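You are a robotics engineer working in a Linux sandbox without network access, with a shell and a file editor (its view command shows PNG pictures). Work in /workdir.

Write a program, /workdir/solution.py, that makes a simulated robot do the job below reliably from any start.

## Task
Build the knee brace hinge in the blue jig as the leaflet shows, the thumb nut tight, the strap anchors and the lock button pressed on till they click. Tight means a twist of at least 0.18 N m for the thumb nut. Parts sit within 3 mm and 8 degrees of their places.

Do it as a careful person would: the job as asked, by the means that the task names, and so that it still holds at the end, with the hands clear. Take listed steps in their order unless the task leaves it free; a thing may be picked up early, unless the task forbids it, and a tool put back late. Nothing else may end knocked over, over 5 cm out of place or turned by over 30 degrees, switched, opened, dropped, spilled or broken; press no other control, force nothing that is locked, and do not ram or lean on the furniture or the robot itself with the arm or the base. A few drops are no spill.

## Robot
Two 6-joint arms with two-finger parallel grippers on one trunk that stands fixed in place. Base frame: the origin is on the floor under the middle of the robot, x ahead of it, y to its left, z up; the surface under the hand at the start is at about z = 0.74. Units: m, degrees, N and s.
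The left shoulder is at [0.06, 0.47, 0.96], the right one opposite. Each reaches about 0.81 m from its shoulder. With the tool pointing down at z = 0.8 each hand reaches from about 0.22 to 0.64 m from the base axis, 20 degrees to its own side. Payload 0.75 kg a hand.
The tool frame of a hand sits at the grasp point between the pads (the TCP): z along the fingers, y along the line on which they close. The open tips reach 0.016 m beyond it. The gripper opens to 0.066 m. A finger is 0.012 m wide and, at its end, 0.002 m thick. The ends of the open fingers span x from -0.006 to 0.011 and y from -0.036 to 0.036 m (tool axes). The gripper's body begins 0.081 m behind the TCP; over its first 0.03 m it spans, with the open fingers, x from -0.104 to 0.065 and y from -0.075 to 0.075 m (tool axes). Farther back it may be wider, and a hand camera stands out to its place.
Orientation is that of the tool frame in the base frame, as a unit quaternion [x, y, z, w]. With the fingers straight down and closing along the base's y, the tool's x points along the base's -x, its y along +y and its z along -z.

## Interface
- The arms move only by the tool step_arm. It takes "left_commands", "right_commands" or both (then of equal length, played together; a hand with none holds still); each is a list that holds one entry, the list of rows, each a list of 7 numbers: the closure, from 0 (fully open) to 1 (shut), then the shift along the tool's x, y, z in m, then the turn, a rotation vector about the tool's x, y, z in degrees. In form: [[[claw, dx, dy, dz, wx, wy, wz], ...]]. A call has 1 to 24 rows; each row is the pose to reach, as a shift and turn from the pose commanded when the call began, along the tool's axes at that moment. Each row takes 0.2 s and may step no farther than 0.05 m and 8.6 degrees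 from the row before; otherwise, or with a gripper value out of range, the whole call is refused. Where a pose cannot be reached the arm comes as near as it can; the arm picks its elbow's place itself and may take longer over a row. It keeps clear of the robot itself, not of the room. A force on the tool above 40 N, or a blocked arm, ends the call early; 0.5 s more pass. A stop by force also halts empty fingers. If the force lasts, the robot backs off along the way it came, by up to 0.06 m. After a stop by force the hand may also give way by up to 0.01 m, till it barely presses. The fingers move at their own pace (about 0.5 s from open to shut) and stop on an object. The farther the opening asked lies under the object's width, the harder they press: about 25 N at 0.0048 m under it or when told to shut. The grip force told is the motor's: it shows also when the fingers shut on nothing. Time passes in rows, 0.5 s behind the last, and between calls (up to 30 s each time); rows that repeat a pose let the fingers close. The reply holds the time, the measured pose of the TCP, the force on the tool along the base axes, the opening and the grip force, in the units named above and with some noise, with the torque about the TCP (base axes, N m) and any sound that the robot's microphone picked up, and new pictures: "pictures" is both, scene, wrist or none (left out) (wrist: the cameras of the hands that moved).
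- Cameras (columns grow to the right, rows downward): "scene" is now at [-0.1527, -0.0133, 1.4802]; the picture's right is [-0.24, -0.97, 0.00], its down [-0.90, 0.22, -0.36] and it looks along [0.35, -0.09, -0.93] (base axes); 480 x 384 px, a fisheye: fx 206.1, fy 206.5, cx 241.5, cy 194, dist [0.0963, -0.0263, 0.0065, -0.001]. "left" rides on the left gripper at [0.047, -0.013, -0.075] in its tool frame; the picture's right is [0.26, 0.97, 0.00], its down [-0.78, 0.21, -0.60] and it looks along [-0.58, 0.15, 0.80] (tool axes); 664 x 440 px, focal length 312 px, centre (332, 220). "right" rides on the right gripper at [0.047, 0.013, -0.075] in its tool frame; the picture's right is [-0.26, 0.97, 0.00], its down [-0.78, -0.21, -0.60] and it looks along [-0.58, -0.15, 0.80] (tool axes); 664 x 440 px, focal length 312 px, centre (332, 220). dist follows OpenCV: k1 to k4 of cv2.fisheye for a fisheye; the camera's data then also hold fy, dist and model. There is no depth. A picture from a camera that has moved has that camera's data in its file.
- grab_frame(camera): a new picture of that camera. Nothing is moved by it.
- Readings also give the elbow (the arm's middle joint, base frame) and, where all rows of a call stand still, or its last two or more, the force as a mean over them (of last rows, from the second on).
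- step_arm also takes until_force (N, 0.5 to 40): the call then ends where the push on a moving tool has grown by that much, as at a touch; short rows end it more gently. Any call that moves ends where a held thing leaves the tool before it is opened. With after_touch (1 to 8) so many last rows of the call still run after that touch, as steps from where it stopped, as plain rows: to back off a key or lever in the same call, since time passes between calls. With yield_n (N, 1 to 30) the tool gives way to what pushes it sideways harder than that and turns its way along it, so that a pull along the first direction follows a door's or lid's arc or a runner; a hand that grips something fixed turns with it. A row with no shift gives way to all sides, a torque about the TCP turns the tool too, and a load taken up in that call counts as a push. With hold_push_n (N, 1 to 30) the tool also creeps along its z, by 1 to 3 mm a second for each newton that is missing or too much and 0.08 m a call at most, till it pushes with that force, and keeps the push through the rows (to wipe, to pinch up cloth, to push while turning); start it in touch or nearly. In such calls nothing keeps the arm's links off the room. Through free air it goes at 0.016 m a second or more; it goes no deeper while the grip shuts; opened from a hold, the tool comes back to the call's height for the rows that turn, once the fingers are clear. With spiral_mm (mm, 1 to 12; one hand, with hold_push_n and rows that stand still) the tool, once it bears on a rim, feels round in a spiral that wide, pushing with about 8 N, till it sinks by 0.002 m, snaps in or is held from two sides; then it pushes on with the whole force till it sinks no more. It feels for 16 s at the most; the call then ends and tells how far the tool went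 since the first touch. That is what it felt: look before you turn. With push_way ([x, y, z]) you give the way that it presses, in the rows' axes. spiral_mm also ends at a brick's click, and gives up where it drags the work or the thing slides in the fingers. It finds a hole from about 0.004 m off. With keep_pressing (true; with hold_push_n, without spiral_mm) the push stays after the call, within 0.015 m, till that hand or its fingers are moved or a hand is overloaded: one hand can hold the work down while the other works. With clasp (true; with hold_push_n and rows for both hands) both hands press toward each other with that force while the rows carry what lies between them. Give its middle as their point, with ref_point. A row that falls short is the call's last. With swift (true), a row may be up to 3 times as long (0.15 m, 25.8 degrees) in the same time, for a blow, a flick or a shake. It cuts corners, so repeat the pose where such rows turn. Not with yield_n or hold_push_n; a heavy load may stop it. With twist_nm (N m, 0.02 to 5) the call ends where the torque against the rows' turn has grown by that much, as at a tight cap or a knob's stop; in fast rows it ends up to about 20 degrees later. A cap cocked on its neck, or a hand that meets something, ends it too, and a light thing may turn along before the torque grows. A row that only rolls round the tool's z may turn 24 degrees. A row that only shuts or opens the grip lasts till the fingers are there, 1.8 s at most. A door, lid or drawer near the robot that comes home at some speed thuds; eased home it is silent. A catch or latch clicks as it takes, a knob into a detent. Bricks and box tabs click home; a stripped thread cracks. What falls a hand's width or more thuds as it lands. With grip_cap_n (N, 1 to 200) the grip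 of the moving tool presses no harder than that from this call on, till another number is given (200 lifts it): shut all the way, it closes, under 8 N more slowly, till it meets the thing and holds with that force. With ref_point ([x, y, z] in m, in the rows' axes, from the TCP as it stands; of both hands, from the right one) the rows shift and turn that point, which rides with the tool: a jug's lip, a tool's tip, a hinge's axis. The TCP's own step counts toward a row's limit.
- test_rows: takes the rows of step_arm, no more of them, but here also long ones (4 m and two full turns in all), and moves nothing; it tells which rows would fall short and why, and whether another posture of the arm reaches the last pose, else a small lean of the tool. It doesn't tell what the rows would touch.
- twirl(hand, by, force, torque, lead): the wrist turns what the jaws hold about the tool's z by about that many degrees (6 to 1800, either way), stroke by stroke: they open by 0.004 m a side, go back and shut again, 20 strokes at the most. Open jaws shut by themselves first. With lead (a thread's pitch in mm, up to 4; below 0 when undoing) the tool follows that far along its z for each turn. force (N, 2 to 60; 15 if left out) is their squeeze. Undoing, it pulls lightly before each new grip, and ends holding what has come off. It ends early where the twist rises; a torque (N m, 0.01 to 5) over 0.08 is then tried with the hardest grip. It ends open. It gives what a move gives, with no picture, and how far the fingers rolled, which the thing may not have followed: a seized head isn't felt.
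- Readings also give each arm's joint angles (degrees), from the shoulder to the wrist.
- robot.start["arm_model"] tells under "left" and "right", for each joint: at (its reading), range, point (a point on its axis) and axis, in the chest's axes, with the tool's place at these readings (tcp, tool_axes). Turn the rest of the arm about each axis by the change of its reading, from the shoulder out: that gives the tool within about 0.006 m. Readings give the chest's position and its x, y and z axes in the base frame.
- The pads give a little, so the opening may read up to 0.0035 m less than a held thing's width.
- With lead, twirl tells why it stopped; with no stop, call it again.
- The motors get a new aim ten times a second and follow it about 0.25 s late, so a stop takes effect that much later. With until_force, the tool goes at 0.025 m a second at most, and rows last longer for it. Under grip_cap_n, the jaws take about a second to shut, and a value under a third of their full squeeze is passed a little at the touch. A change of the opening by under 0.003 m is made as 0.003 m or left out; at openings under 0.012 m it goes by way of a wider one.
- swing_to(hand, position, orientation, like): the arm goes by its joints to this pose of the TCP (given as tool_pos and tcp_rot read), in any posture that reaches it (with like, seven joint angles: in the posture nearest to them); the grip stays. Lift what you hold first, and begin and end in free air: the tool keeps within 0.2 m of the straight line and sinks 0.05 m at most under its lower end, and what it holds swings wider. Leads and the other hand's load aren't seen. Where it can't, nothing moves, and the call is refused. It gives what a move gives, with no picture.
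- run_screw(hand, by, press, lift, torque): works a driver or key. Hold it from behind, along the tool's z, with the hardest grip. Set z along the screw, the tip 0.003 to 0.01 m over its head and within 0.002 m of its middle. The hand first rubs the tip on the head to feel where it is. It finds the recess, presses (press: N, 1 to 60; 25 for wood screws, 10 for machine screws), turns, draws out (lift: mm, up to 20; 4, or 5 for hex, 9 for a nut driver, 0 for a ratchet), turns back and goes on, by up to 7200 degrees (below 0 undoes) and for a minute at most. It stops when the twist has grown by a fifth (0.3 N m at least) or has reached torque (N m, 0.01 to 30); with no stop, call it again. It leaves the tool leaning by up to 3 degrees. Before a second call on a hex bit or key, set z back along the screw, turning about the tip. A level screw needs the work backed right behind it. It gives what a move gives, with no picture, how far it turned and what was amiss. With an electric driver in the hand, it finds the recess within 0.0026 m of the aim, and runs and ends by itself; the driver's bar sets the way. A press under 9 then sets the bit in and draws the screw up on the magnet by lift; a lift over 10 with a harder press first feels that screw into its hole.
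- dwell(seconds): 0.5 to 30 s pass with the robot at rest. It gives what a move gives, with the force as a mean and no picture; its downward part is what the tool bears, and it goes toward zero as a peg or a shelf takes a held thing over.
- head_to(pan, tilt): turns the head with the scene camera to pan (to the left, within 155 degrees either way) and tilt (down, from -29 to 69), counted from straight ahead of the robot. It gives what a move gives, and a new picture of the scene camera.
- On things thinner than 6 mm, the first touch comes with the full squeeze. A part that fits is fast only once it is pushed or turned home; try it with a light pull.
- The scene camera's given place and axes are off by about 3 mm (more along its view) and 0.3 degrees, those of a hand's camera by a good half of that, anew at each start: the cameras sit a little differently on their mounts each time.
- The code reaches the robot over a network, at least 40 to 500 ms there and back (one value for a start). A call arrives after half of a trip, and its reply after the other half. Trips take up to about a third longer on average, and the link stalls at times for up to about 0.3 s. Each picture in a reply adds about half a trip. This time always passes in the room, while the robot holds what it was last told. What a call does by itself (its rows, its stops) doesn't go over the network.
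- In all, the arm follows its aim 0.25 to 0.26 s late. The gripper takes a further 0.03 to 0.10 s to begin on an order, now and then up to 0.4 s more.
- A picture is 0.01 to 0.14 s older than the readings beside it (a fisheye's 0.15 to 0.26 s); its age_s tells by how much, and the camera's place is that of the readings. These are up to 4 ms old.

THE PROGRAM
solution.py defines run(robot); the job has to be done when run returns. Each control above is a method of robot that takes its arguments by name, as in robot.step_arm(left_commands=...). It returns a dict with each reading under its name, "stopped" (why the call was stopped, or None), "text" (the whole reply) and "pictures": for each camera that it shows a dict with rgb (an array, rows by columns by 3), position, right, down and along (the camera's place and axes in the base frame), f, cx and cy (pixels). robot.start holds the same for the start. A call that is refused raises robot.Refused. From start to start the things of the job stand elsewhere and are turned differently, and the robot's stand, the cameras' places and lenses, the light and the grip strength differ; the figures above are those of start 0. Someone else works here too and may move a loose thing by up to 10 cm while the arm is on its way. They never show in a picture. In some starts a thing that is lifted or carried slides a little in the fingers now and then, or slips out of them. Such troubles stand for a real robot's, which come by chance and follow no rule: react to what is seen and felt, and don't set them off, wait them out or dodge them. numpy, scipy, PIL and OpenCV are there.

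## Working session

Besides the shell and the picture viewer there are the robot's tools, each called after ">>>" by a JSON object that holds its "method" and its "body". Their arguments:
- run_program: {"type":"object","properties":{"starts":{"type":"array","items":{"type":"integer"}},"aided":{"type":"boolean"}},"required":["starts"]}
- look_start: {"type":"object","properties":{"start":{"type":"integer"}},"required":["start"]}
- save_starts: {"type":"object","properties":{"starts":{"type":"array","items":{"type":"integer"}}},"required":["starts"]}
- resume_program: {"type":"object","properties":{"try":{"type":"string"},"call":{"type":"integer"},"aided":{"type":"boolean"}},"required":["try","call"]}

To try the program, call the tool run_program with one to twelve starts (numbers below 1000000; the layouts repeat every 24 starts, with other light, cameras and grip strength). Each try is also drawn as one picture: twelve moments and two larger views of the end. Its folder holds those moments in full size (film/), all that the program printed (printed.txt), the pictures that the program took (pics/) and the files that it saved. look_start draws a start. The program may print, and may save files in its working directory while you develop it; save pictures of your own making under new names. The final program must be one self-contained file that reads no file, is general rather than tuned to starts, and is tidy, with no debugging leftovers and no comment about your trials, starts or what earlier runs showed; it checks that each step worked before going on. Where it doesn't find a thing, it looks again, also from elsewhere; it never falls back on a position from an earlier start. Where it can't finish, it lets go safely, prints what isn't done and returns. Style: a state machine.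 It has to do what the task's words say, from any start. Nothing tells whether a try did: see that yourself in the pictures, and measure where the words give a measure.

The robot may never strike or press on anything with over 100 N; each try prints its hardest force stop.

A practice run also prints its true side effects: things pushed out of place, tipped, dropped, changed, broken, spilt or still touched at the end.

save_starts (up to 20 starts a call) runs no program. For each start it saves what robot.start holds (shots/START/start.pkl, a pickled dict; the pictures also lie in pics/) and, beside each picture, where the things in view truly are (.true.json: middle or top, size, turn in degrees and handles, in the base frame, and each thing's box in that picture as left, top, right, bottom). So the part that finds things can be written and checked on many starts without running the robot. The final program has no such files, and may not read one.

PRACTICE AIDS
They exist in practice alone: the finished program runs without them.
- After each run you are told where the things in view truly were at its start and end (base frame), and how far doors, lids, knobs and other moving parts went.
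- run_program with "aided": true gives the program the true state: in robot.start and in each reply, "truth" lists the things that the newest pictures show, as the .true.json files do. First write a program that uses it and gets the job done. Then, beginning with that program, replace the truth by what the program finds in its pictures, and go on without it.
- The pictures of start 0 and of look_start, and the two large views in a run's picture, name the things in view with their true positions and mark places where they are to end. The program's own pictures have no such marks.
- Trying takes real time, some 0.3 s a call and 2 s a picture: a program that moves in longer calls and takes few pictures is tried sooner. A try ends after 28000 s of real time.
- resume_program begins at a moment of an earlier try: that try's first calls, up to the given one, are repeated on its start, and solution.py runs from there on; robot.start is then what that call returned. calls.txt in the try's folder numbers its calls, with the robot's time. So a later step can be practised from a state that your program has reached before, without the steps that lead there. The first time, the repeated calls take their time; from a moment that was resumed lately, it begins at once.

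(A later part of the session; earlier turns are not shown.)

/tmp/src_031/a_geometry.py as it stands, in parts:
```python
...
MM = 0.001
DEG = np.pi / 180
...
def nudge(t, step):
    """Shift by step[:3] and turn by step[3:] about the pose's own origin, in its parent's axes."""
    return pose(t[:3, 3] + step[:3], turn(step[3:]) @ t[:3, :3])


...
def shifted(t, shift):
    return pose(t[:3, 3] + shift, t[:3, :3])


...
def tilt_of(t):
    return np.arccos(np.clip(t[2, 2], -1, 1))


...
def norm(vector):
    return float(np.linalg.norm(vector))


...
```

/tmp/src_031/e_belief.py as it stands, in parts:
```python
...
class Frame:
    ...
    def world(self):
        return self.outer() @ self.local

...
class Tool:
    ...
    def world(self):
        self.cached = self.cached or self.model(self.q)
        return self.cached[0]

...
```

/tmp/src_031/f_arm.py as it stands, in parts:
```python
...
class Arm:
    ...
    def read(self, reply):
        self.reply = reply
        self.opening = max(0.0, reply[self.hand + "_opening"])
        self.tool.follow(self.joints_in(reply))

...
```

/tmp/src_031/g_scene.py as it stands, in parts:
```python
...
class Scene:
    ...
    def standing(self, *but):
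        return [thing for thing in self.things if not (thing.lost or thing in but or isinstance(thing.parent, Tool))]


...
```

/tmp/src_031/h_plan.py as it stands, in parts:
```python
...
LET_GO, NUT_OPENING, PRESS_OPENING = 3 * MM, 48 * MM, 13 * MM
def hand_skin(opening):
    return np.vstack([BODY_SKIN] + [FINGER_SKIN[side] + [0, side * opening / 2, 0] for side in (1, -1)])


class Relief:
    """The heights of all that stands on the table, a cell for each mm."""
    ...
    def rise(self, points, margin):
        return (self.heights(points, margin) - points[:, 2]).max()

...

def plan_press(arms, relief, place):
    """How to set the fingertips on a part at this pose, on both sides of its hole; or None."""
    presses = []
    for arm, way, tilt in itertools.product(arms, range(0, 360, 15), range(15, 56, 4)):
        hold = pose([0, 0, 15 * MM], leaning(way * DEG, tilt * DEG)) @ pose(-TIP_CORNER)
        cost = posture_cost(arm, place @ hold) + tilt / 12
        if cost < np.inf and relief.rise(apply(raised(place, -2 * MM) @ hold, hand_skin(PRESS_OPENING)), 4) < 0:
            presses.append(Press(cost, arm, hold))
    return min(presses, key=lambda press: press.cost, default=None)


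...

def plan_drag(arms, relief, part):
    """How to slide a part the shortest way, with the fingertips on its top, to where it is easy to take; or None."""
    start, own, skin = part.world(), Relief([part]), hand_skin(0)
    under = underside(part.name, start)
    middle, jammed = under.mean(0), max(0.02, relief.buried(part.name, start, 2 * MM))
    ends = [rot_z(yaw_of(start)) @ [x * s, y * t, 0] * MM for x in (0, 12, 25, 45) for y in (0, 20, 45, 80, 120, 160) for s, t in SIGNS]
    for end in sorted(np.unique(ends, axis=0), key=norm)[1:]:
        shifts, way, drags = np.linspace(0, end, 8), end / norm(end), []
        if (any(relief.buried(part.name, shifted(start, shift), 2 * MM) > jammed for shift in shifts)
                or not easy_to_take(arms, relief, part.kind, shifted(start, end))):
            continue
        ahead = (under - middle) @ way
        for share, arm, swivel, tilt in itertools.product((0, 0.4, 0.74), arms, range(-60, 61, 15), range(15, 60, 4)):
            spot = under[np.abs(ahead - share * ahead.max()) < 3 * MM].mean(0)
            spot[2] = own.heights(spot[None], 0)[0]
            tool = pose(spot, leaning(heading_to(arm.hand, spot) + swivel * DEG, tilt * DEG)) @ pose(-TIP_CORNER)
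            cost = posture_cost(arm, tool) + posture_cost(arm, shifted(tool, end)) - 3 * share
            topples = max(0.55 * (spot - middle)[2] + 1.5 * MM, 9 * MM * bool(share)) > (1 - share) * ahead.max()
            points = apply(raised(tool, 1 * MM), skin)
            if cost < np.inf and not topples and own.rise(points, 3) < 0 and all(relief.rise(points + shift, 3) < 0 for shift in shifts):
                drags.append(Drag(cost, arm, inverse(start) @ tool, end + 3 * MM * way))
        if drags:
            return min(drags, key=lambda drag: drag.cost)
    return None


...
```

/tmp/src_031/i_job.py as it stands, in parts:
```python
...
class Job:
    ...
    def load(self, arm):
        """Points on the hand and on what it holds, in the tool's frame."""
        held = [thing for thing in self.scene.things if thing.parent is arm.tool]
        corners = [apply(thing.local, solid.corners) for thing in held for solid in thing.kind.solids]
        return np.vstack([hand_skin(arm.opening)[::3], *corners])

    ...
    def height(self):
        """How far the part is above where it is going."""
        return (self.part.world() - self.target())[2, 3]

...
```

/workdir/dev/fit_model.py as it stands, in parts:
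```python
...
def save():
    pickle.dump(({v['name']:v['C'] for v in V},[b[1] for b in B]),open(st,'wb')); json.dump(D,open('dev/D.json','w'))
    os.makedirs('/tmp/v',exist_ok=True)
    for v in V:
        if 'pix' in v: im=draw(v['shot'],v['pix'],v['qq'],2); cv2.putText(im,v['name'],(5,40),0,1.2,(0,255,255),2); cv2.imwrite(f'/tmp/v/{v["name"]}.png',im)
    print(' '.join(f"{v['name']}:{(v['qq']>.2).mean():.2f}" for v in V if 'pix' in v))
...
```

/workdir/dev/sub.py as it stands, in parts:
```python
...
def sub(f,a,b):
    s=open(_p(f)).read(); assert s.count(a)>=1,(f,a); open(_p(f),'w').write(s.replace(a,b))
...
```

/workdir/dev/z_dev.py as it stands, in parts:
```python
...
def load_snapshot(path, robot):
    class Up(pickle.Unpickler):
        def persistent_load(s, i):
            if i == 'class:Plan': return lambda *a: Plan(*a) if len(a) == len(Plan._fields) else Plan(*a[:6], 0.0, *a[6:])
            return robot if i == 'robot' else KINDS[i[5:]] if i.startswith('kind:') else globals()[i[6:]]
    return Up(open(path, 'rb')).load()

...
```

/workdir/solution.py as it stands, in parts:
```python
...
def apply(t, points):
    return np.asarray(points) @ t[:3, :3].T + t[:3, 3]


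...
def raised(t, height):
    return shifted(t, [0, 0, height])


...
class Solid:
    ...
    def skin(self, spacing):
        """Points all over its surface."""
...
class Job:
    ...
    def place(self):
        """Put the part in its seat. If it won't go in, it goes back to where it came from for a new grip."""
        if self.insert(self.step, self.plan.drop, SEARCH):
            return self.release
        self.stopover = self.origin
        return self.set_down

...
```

View /workdir/runs/031_start59/film.png

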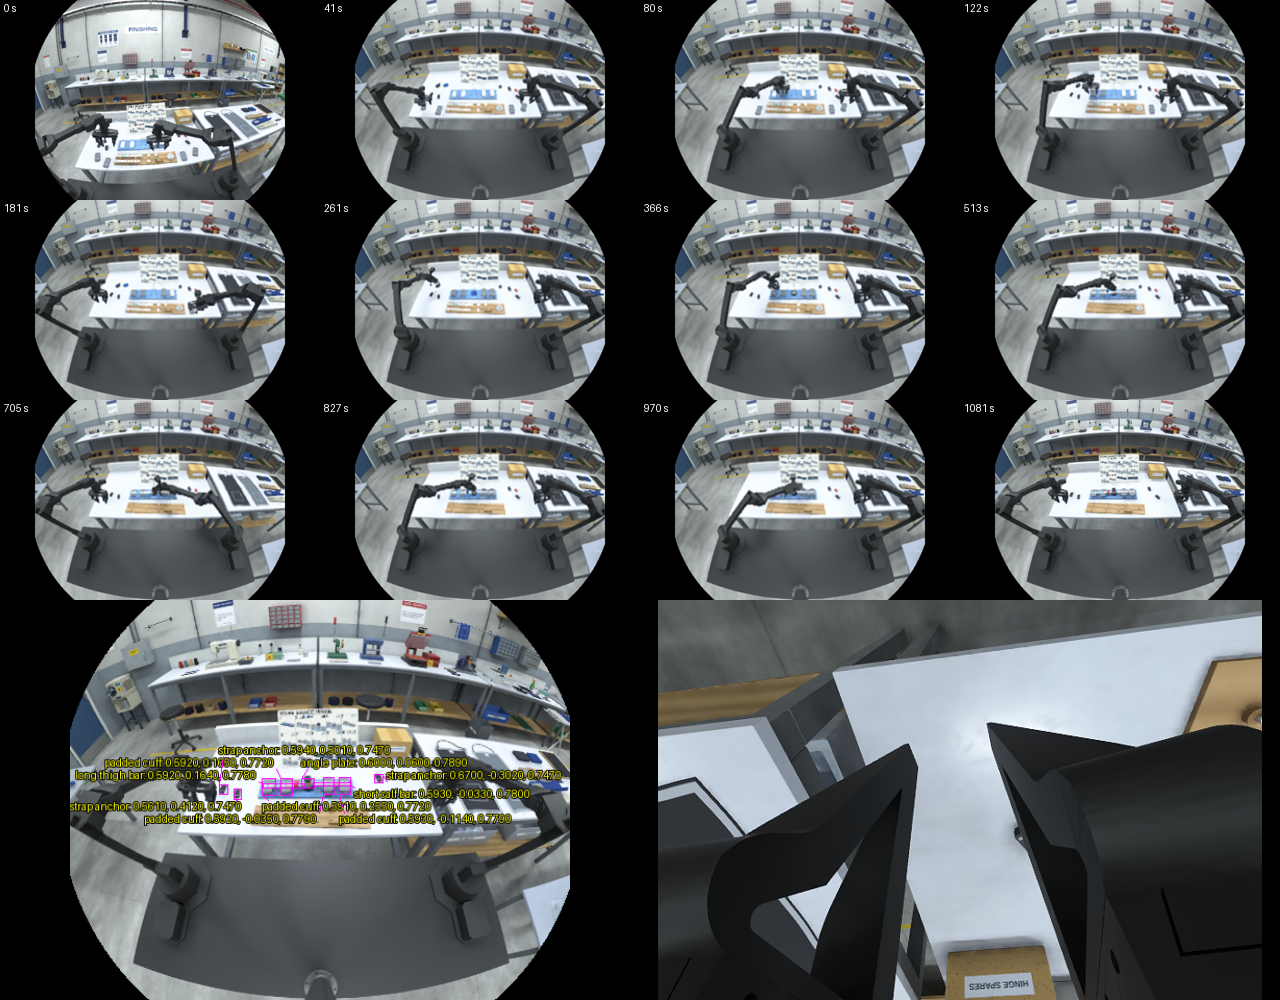

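```bash
cd /workdir; python3 - <<'E'
import json,glob,os,numpy as np
from PIL import Image, ImageDraw
T=[]
for s in (44,66,62,67,48,49,51,53,55,56,57,59):
    fs=sorted(glob.glob(f'runs/031_start{s}/pics/*.png'),key=lambda f:int(os.path.basename(f).split('_')[0]))
    P=np.array([json.load(open(f[:-4]+'.json'))['position'] for f in fs])
    k=next(k for k in range(len(fs)-8) if np.linalg.norm(P[k:k+8]-P[k+2],axis=1).max()<0.012)
    e=next(i for i in range(k+3,len(fs)) if np.linalg.norm(P[i]-P[k+2])>0.015)
    t=Image.open(fs[e-1]).convert('RGB').crop((192,0,472,240)).resize((330,283),Image.LANCZOS).rotate(180)
    ImageDraw.Draw(t).text((4,4),f'start {s}',fill=(255,0,0)); T.append(np.array(t))
Image.fromarray(np.vstack([np.hstack(T[i:i+4]) for i in range(0,12,4)])).save('/tmp/m1.png')
E
sed -n 1,75p src/h_plan.py; grep -h "pressed" runs/026_*/log.txt runs/027_*/log.txt | awk '{for(i=1;i<=NF;i++) if($i=="pressed") print $(i+1),$(i+2)}' | sort | uniq -c | tr '\n' ';'; grep "pressed\|clicked" runs/027_start11/log.txt | cut -c1-130; ls runs/027_start11/snap | grep press
```

```text
# ---------------------------------------------------------------- choosing grips

GRIP_POINT = np.array([3.9, 0, 11]) * MM
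FINGER_SKIN = {side: np.vstack([solid.skin(spacing * MM) for solid, spacing in zip(FINGERS[side], (2, 6, 10))]) for side in (1, -1)}
BODY_SKIN = np.vstack([solid.skin(15 * MM) for solid in PALM + LENS])
LET_GO, NUT_OPENING, PRESS_OPENING = 3 * MM, 48 * MM, 13 * MM


def hand_skin(opening):
    return np.vstack([BODY_SKIN] + [FINGER_SKIN[side] + [0, side * opening / 2, 0] for side in (1, -1)])


class Relief:
    """The heights of all that stands on the table, a cell for each mm."""

    CORNER, SIZE, UNIT = np.array([0.2, -0.75]), np.array([800, 1500]), 0.5 * MM

    def __init__(self, things):
        self.maps = {0: np.zeros(self.SIZE[::-1], np.uint8)}
        pieces = [apply(thing.world(), solid.corners) for thing in things for solid in thing.kind.solids]
        for corners in sorted(pieces, key=lambda corners: corners[:, 2].max()):
            height = int(np.clip((corners[:, 2].max() - TABLE_Z) / self.UNIT + 0.5, 0, 255))
            fill_hull(self.maps[0], (corners[:, :2] - self.CORNER) / MM, height)

    def heights(self, points, margin):
        """The top of all that is within margin mm of each point, seen from above."""
        if margin not in self.maps:
            self.maps[margin] = grown(self.maps[0], margin)
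        x, y = np.clip(np.rint((points[:, :2] - self.CORNER) / MM), 0, self.SIZE - 1).astype(int).T
        return TABLE_Z + self.maps[margin][y, x] * self.UNIT

    def rise(self, points, margin):
        return (self.heights(points, margin) - points[:, 2]).max()

    def buried(self, name, place, depth):
        """The share of a part's underside that would be deeper than this inside other things."""
        under = underside(name, place)
        return np.mean(self.heights(under, 0) - under[:, 2] > depth)

    def resting(self, name, place):
        """How a part comes to lie when let go here: on the plane that clears everything and is lowest under its middle."""
        under = underside(name, place)
        middle = under.mean(0)
        rows = np.c_[np.ones(len(under)), (under - middle)[:, :2]]
        height, along_x, along_y = linprog([1, 0, 0], -rows, -self.heights(under, 0), bounds=[(0, 2), (-0.7, 0.7), (-0.7, 0.7)]).x
        return pose([*middle[:2], height], turn(np.arctan([along_y, -along_x, 0]))) @ shifted(place, -middle)


def within_reach(arm, tool):
    q = arm.tool.joints(tool) / DEG
    return (q > JOINT_LOW - 3).all() and (q < JOINT_HIGH + 0.3).all()


def posture_cost(arm, tool, depth=0.0):
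    """How awkward it is for an arm to come to this pose, the last depth of the way straight down; infinite if it can't.

    An elbow that has to bend on that last way sticks at first, which takes the hand out of line.
    """
    postures = []
    for up, back in ((0, 0), (depth / 2, 0), (depth, 0), (depth + 0.025, 0), (depth + 0.05, 0.035)):
        postures.append((joints_for(arm.hand, backed(tool, up, back)) - arm.tool.errors[:6]) / DEG)
        if (postures[-1] < JOINT_LOW).any() or (postures[-1] > JOINT_HIGH).any():
            return np.inf
    _, lift, elbow, roll, bend, spin = np.transpose(postures)
    near_limits = np.square(np.maximum(0, [(lift - 75) / 3.5, (42 - elbow) / 9, (28 - bend) / 6])).sum(0)
    return np.mean(near_limits + (roll / 90) ** 2 + (spin / 90) ** 2) + 4 * (elbow[:3].max() - elbow[2])


def alike(place, kind):
    """The poses in which a thing of this kind looks as it does at place."""
    return [place @ yawed(angle * DEG) for angle in range(0, 360, kind.period or 8)]


     18 left 15:;      1 left 19:;     16 left 23:;     16 left 31:;     14 right 15:;      2 right 19:;      1 right 23:;     14 right 27:;      2 right 31:;      1 right 39:;[663 1227.8]   pressed left 23: miss [ 1.5 -0.4 -2.1] [-0.3 -5.4 -0.5] F [-9.  2. 31.] open 12.8
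[666 1231.3] clicked True height -2.0
[699 1286.8]   pressed left 15: miss [ 0.5  1.  -2.6] [-0.1 -4.5  0.6] F [-8. -0. 32.] open 13.3
[702 1290.4] clicked True height -1.1
[735 1343.8]   pressed left 15: miss [ 1.3  0.2 -2.7] [-0.7 -5.2 -0.5] F [-7.  0. 33.] open 13.0
[737 1345.9] clicked True height -1.2
[774 1418.7]   pressed right 39: miss [ 1.7 -0.8 -1.7] [-0.5 -5.9 -0.5] F [-10.   2.  28.] open 12.8
[777 1422.2] clicked True height -1.0
[814 1481.8]   pressed right 23: miss [ 1.6 -0.8 -2. ] [ 0.1 -5.4  0.1] F [-7. -1. 29.] open 13.1
[817 1485.3] clicked True height -1.0
654_press.pkl
691_press.pkl
726_press.pkl
766_press.pkl
805_press.pkl
```

View /tmp/m1.png

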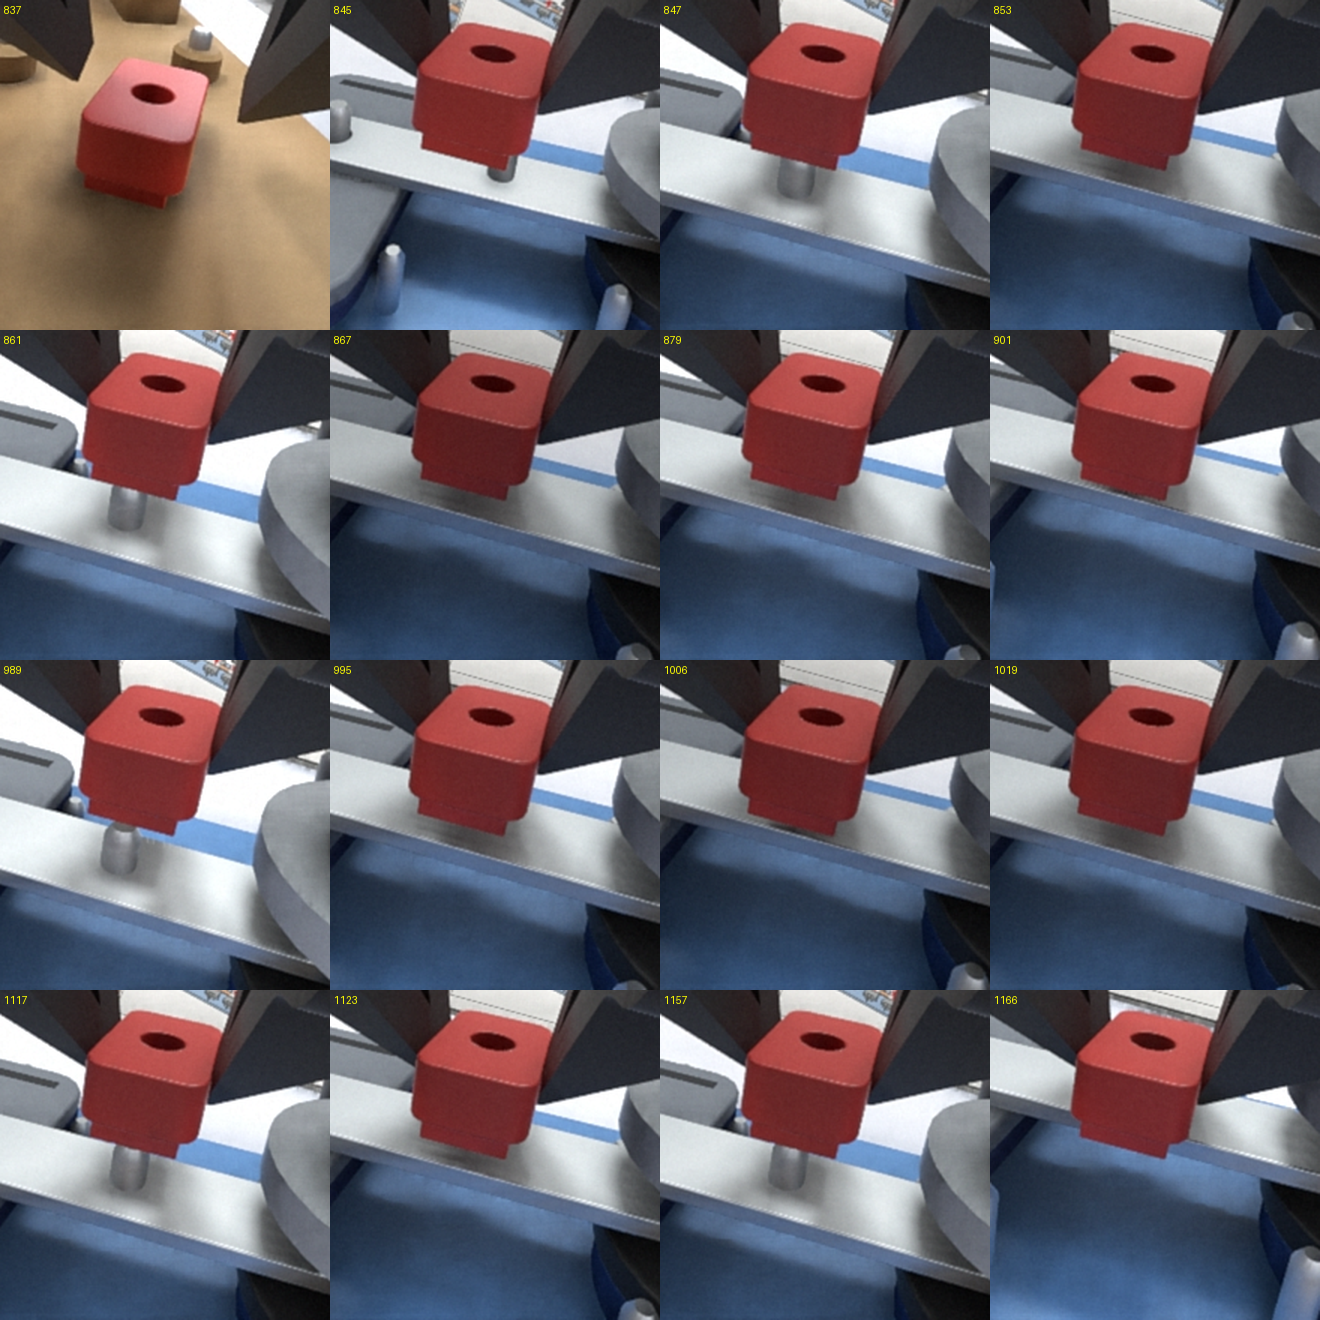

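```bash
cd /workdir; cat > /tmp/t2.py <<'E'
import sys
exec(open('/workdir/dev/rp.py').read().split("if __name__")[0])
class R: start=None; Refused=Exception
def show(p): return None if p is None else (p.arm.hand[0],round(180-tilt_of(p.hold)/DEG),round(p.cost,1))
job,state,n=load_snapshot('/workdir/runs/027_start11/snap/654_press.pkl',R())
part=job.part; rel=Relief(job.scene.standing(part)); print('height',job.height()/MM,'tilt',tilt_of(part.world())/DEG)
for d in ((0,0,0),(0,0,-1),(0,0,-1.5),(0,0,-2),(0,0,-2.5),(0,-2,0),(2,0,0)):
    print(d,show(plan_press(job.arms.values(),rel,shifted(part.world(),np.array(d)*MM))))
for a in ((3,0),(-3,0),(0,3),(0,-3)):
    print('tilt',a,show(plan_press(job.arms.values(),rel,nudge(part.world(),np.r_[0,0,0,np.array(a)*DEG,0]))))
H=[]
for r in sorted(glob.glob('/workdir/runs/02[67]_*')):
    for f in sorted(glob.glob(r+'/snap/*_press.pkl'))[:1]:
        job,state,n=load_snapshot(f,R()); H.append(round(job.height()/MM,1))
print(H)
E
python3 /tmp/t2.py; python3 - <<'E'
import numpy as np
from PIL import Image
T=[np.array(Image.open(f'/workdir/runs/031_start59/pics/{i}_left.png').convert('RGB').rotate(180)) for i in (666,671)]
Image.fromarray(np.hstack(T)).save('/tmp/m1.png')
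E
grep -n "def standing" -A4 src/g_scene.py
```

```text
height -1.149253313696974 tilt 0.09966067810968311
(0, 0, 0) ('l', 23, np.float64(1.9))
(0, 0, -1) None
(0, 0, -1.5) None
(0, 0, -2) None
(0, 0, -2.5) None
(0, -2, 0) ('l', 23, np.float64(1.9))
(2, 0, 0) ('l', 23, np.float64(1.9))
tilt (3, 0) ('l', 23, np.float64(2.1))
tilt (-3, 0) ('l', 19, np.float64(1.8))
tilt (0, 3) ('l', 23, np.float64(2.2))
tilt (0, -3) ('l', 19, np.float64(1.7))
[np.float64(-0.3), np.float64(-0.2), np.float64(-0.0), np.float64(-0.4), np.float64(-0.3), np.float64(-0.4), np.float64(-0.3), np.float64(-0.3), np.float64(-1.1), np.float64(-0.1), np.float64(-0.2), np.float64(-0.3), np.float64(-0.3), np.float64(-0.2), np.float64(-0.4), np.float64(-0.3), np.float64(-0.3)]
191:    def standing(self, *but):
192-        return [thing for thing in self.things if not (thing.lost or thing in but or isinstance(thing.parent, Tool))]
193-
194-
195-def grid(xs, ys, step, z):
```

View /tmp/m1.png

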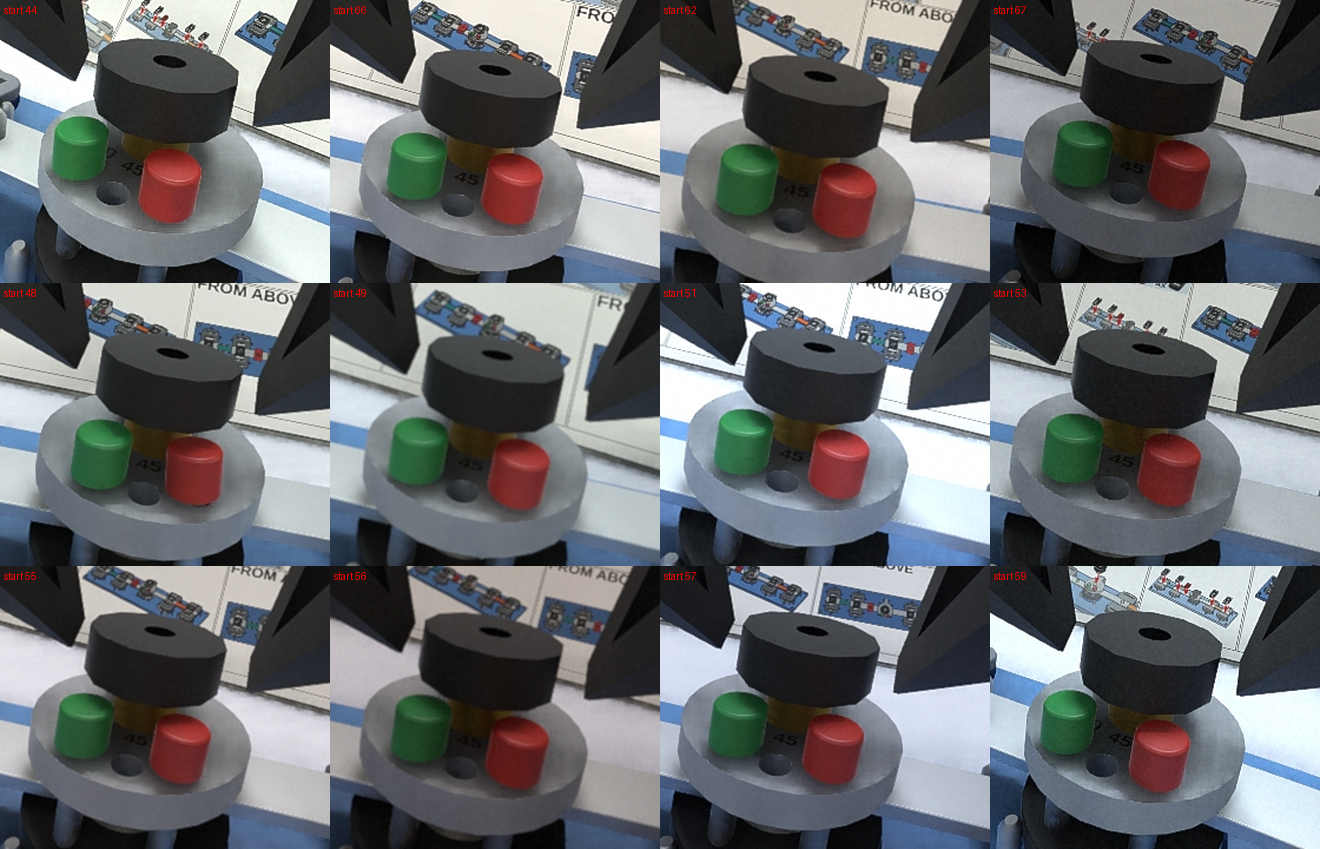

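```bash
cd /workdir; python3 - <<'E'
exec(open('dev/sub.py').read())
sub('h_plan','''    """How to set the fingertips on a part at this pose, on both sides of its hole; or None."""
''','''    """How to set the fingertips on a part at this pose, on both sides of its hole; or None. The stud in it is no obstacle."""
''')
sub('h_plan','''        if cost < np.inf and relief.rise(apply(raised(place, -2 * MM) @ hold, hand_skin(PRESS_OPENING)), 4) < 0:
''','''        skin = apply(raised(place, -2 * MM) @ hold, hand_skin(PRESS_OPENING))
        if cost < np.inf and relief.rise(skin[np.linalg.norm(skin[:, :2] - place[:2, 3], axis=1) > 14 * MM], 4) < 0:
''')
E
cat > /tmp/t3.py <<'E'
exec(open('/workdir/dev/rp.py').read().split("if __name__")[0])
s=open('/tmp/src_031/h_plan.py').read(); exec(s[s.index('def plan_press'):s.index('def plan_drag')].replace('plan_press','old_press'))
class R: start=None; Refused=Exception
same=n=none=0
for f in sorted(glob.glob('/workdir/runs/027_start1[1-8]/snap/*_press.pkl')):
    job,state,_=load_snapshot(f,R()); p=job.part; rel=Relief(job.scene.standing(p)); A=job.arms.values()
    a,b=old_press(A,rel,p.world()),plan_press(A,rel,p.world()); n+=1; same+=a.arm is b.arm and np.allclose(a.hold,b.hold)
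    none+=plan_press(A,rel,shifted(p.world(),np.array([0,-1.5,-3.5])*MM)) is None
print(n,'presses; same plan',same,'; no plan when 3.5 mm low',none)
E
timeout 200 python3 /tmp/t3.py & (timeout 200 python3 dev/fake.py 11 0 | tail -2); wait; python3 dev/build.py final; cp solution.py /tmp/final_032.py; rm -rf /tmp/src_032; cp -r src /tmp/src_032; diff /tmp/final_031.py solution.py | grep -c '^[<>]'
```

```text
30 presses; same plan 30 ; no plan when 3.5 mm low 0
The hinge is built.
t 810.5999999999988 calls 434 upsets 0
2196 lines
5
```

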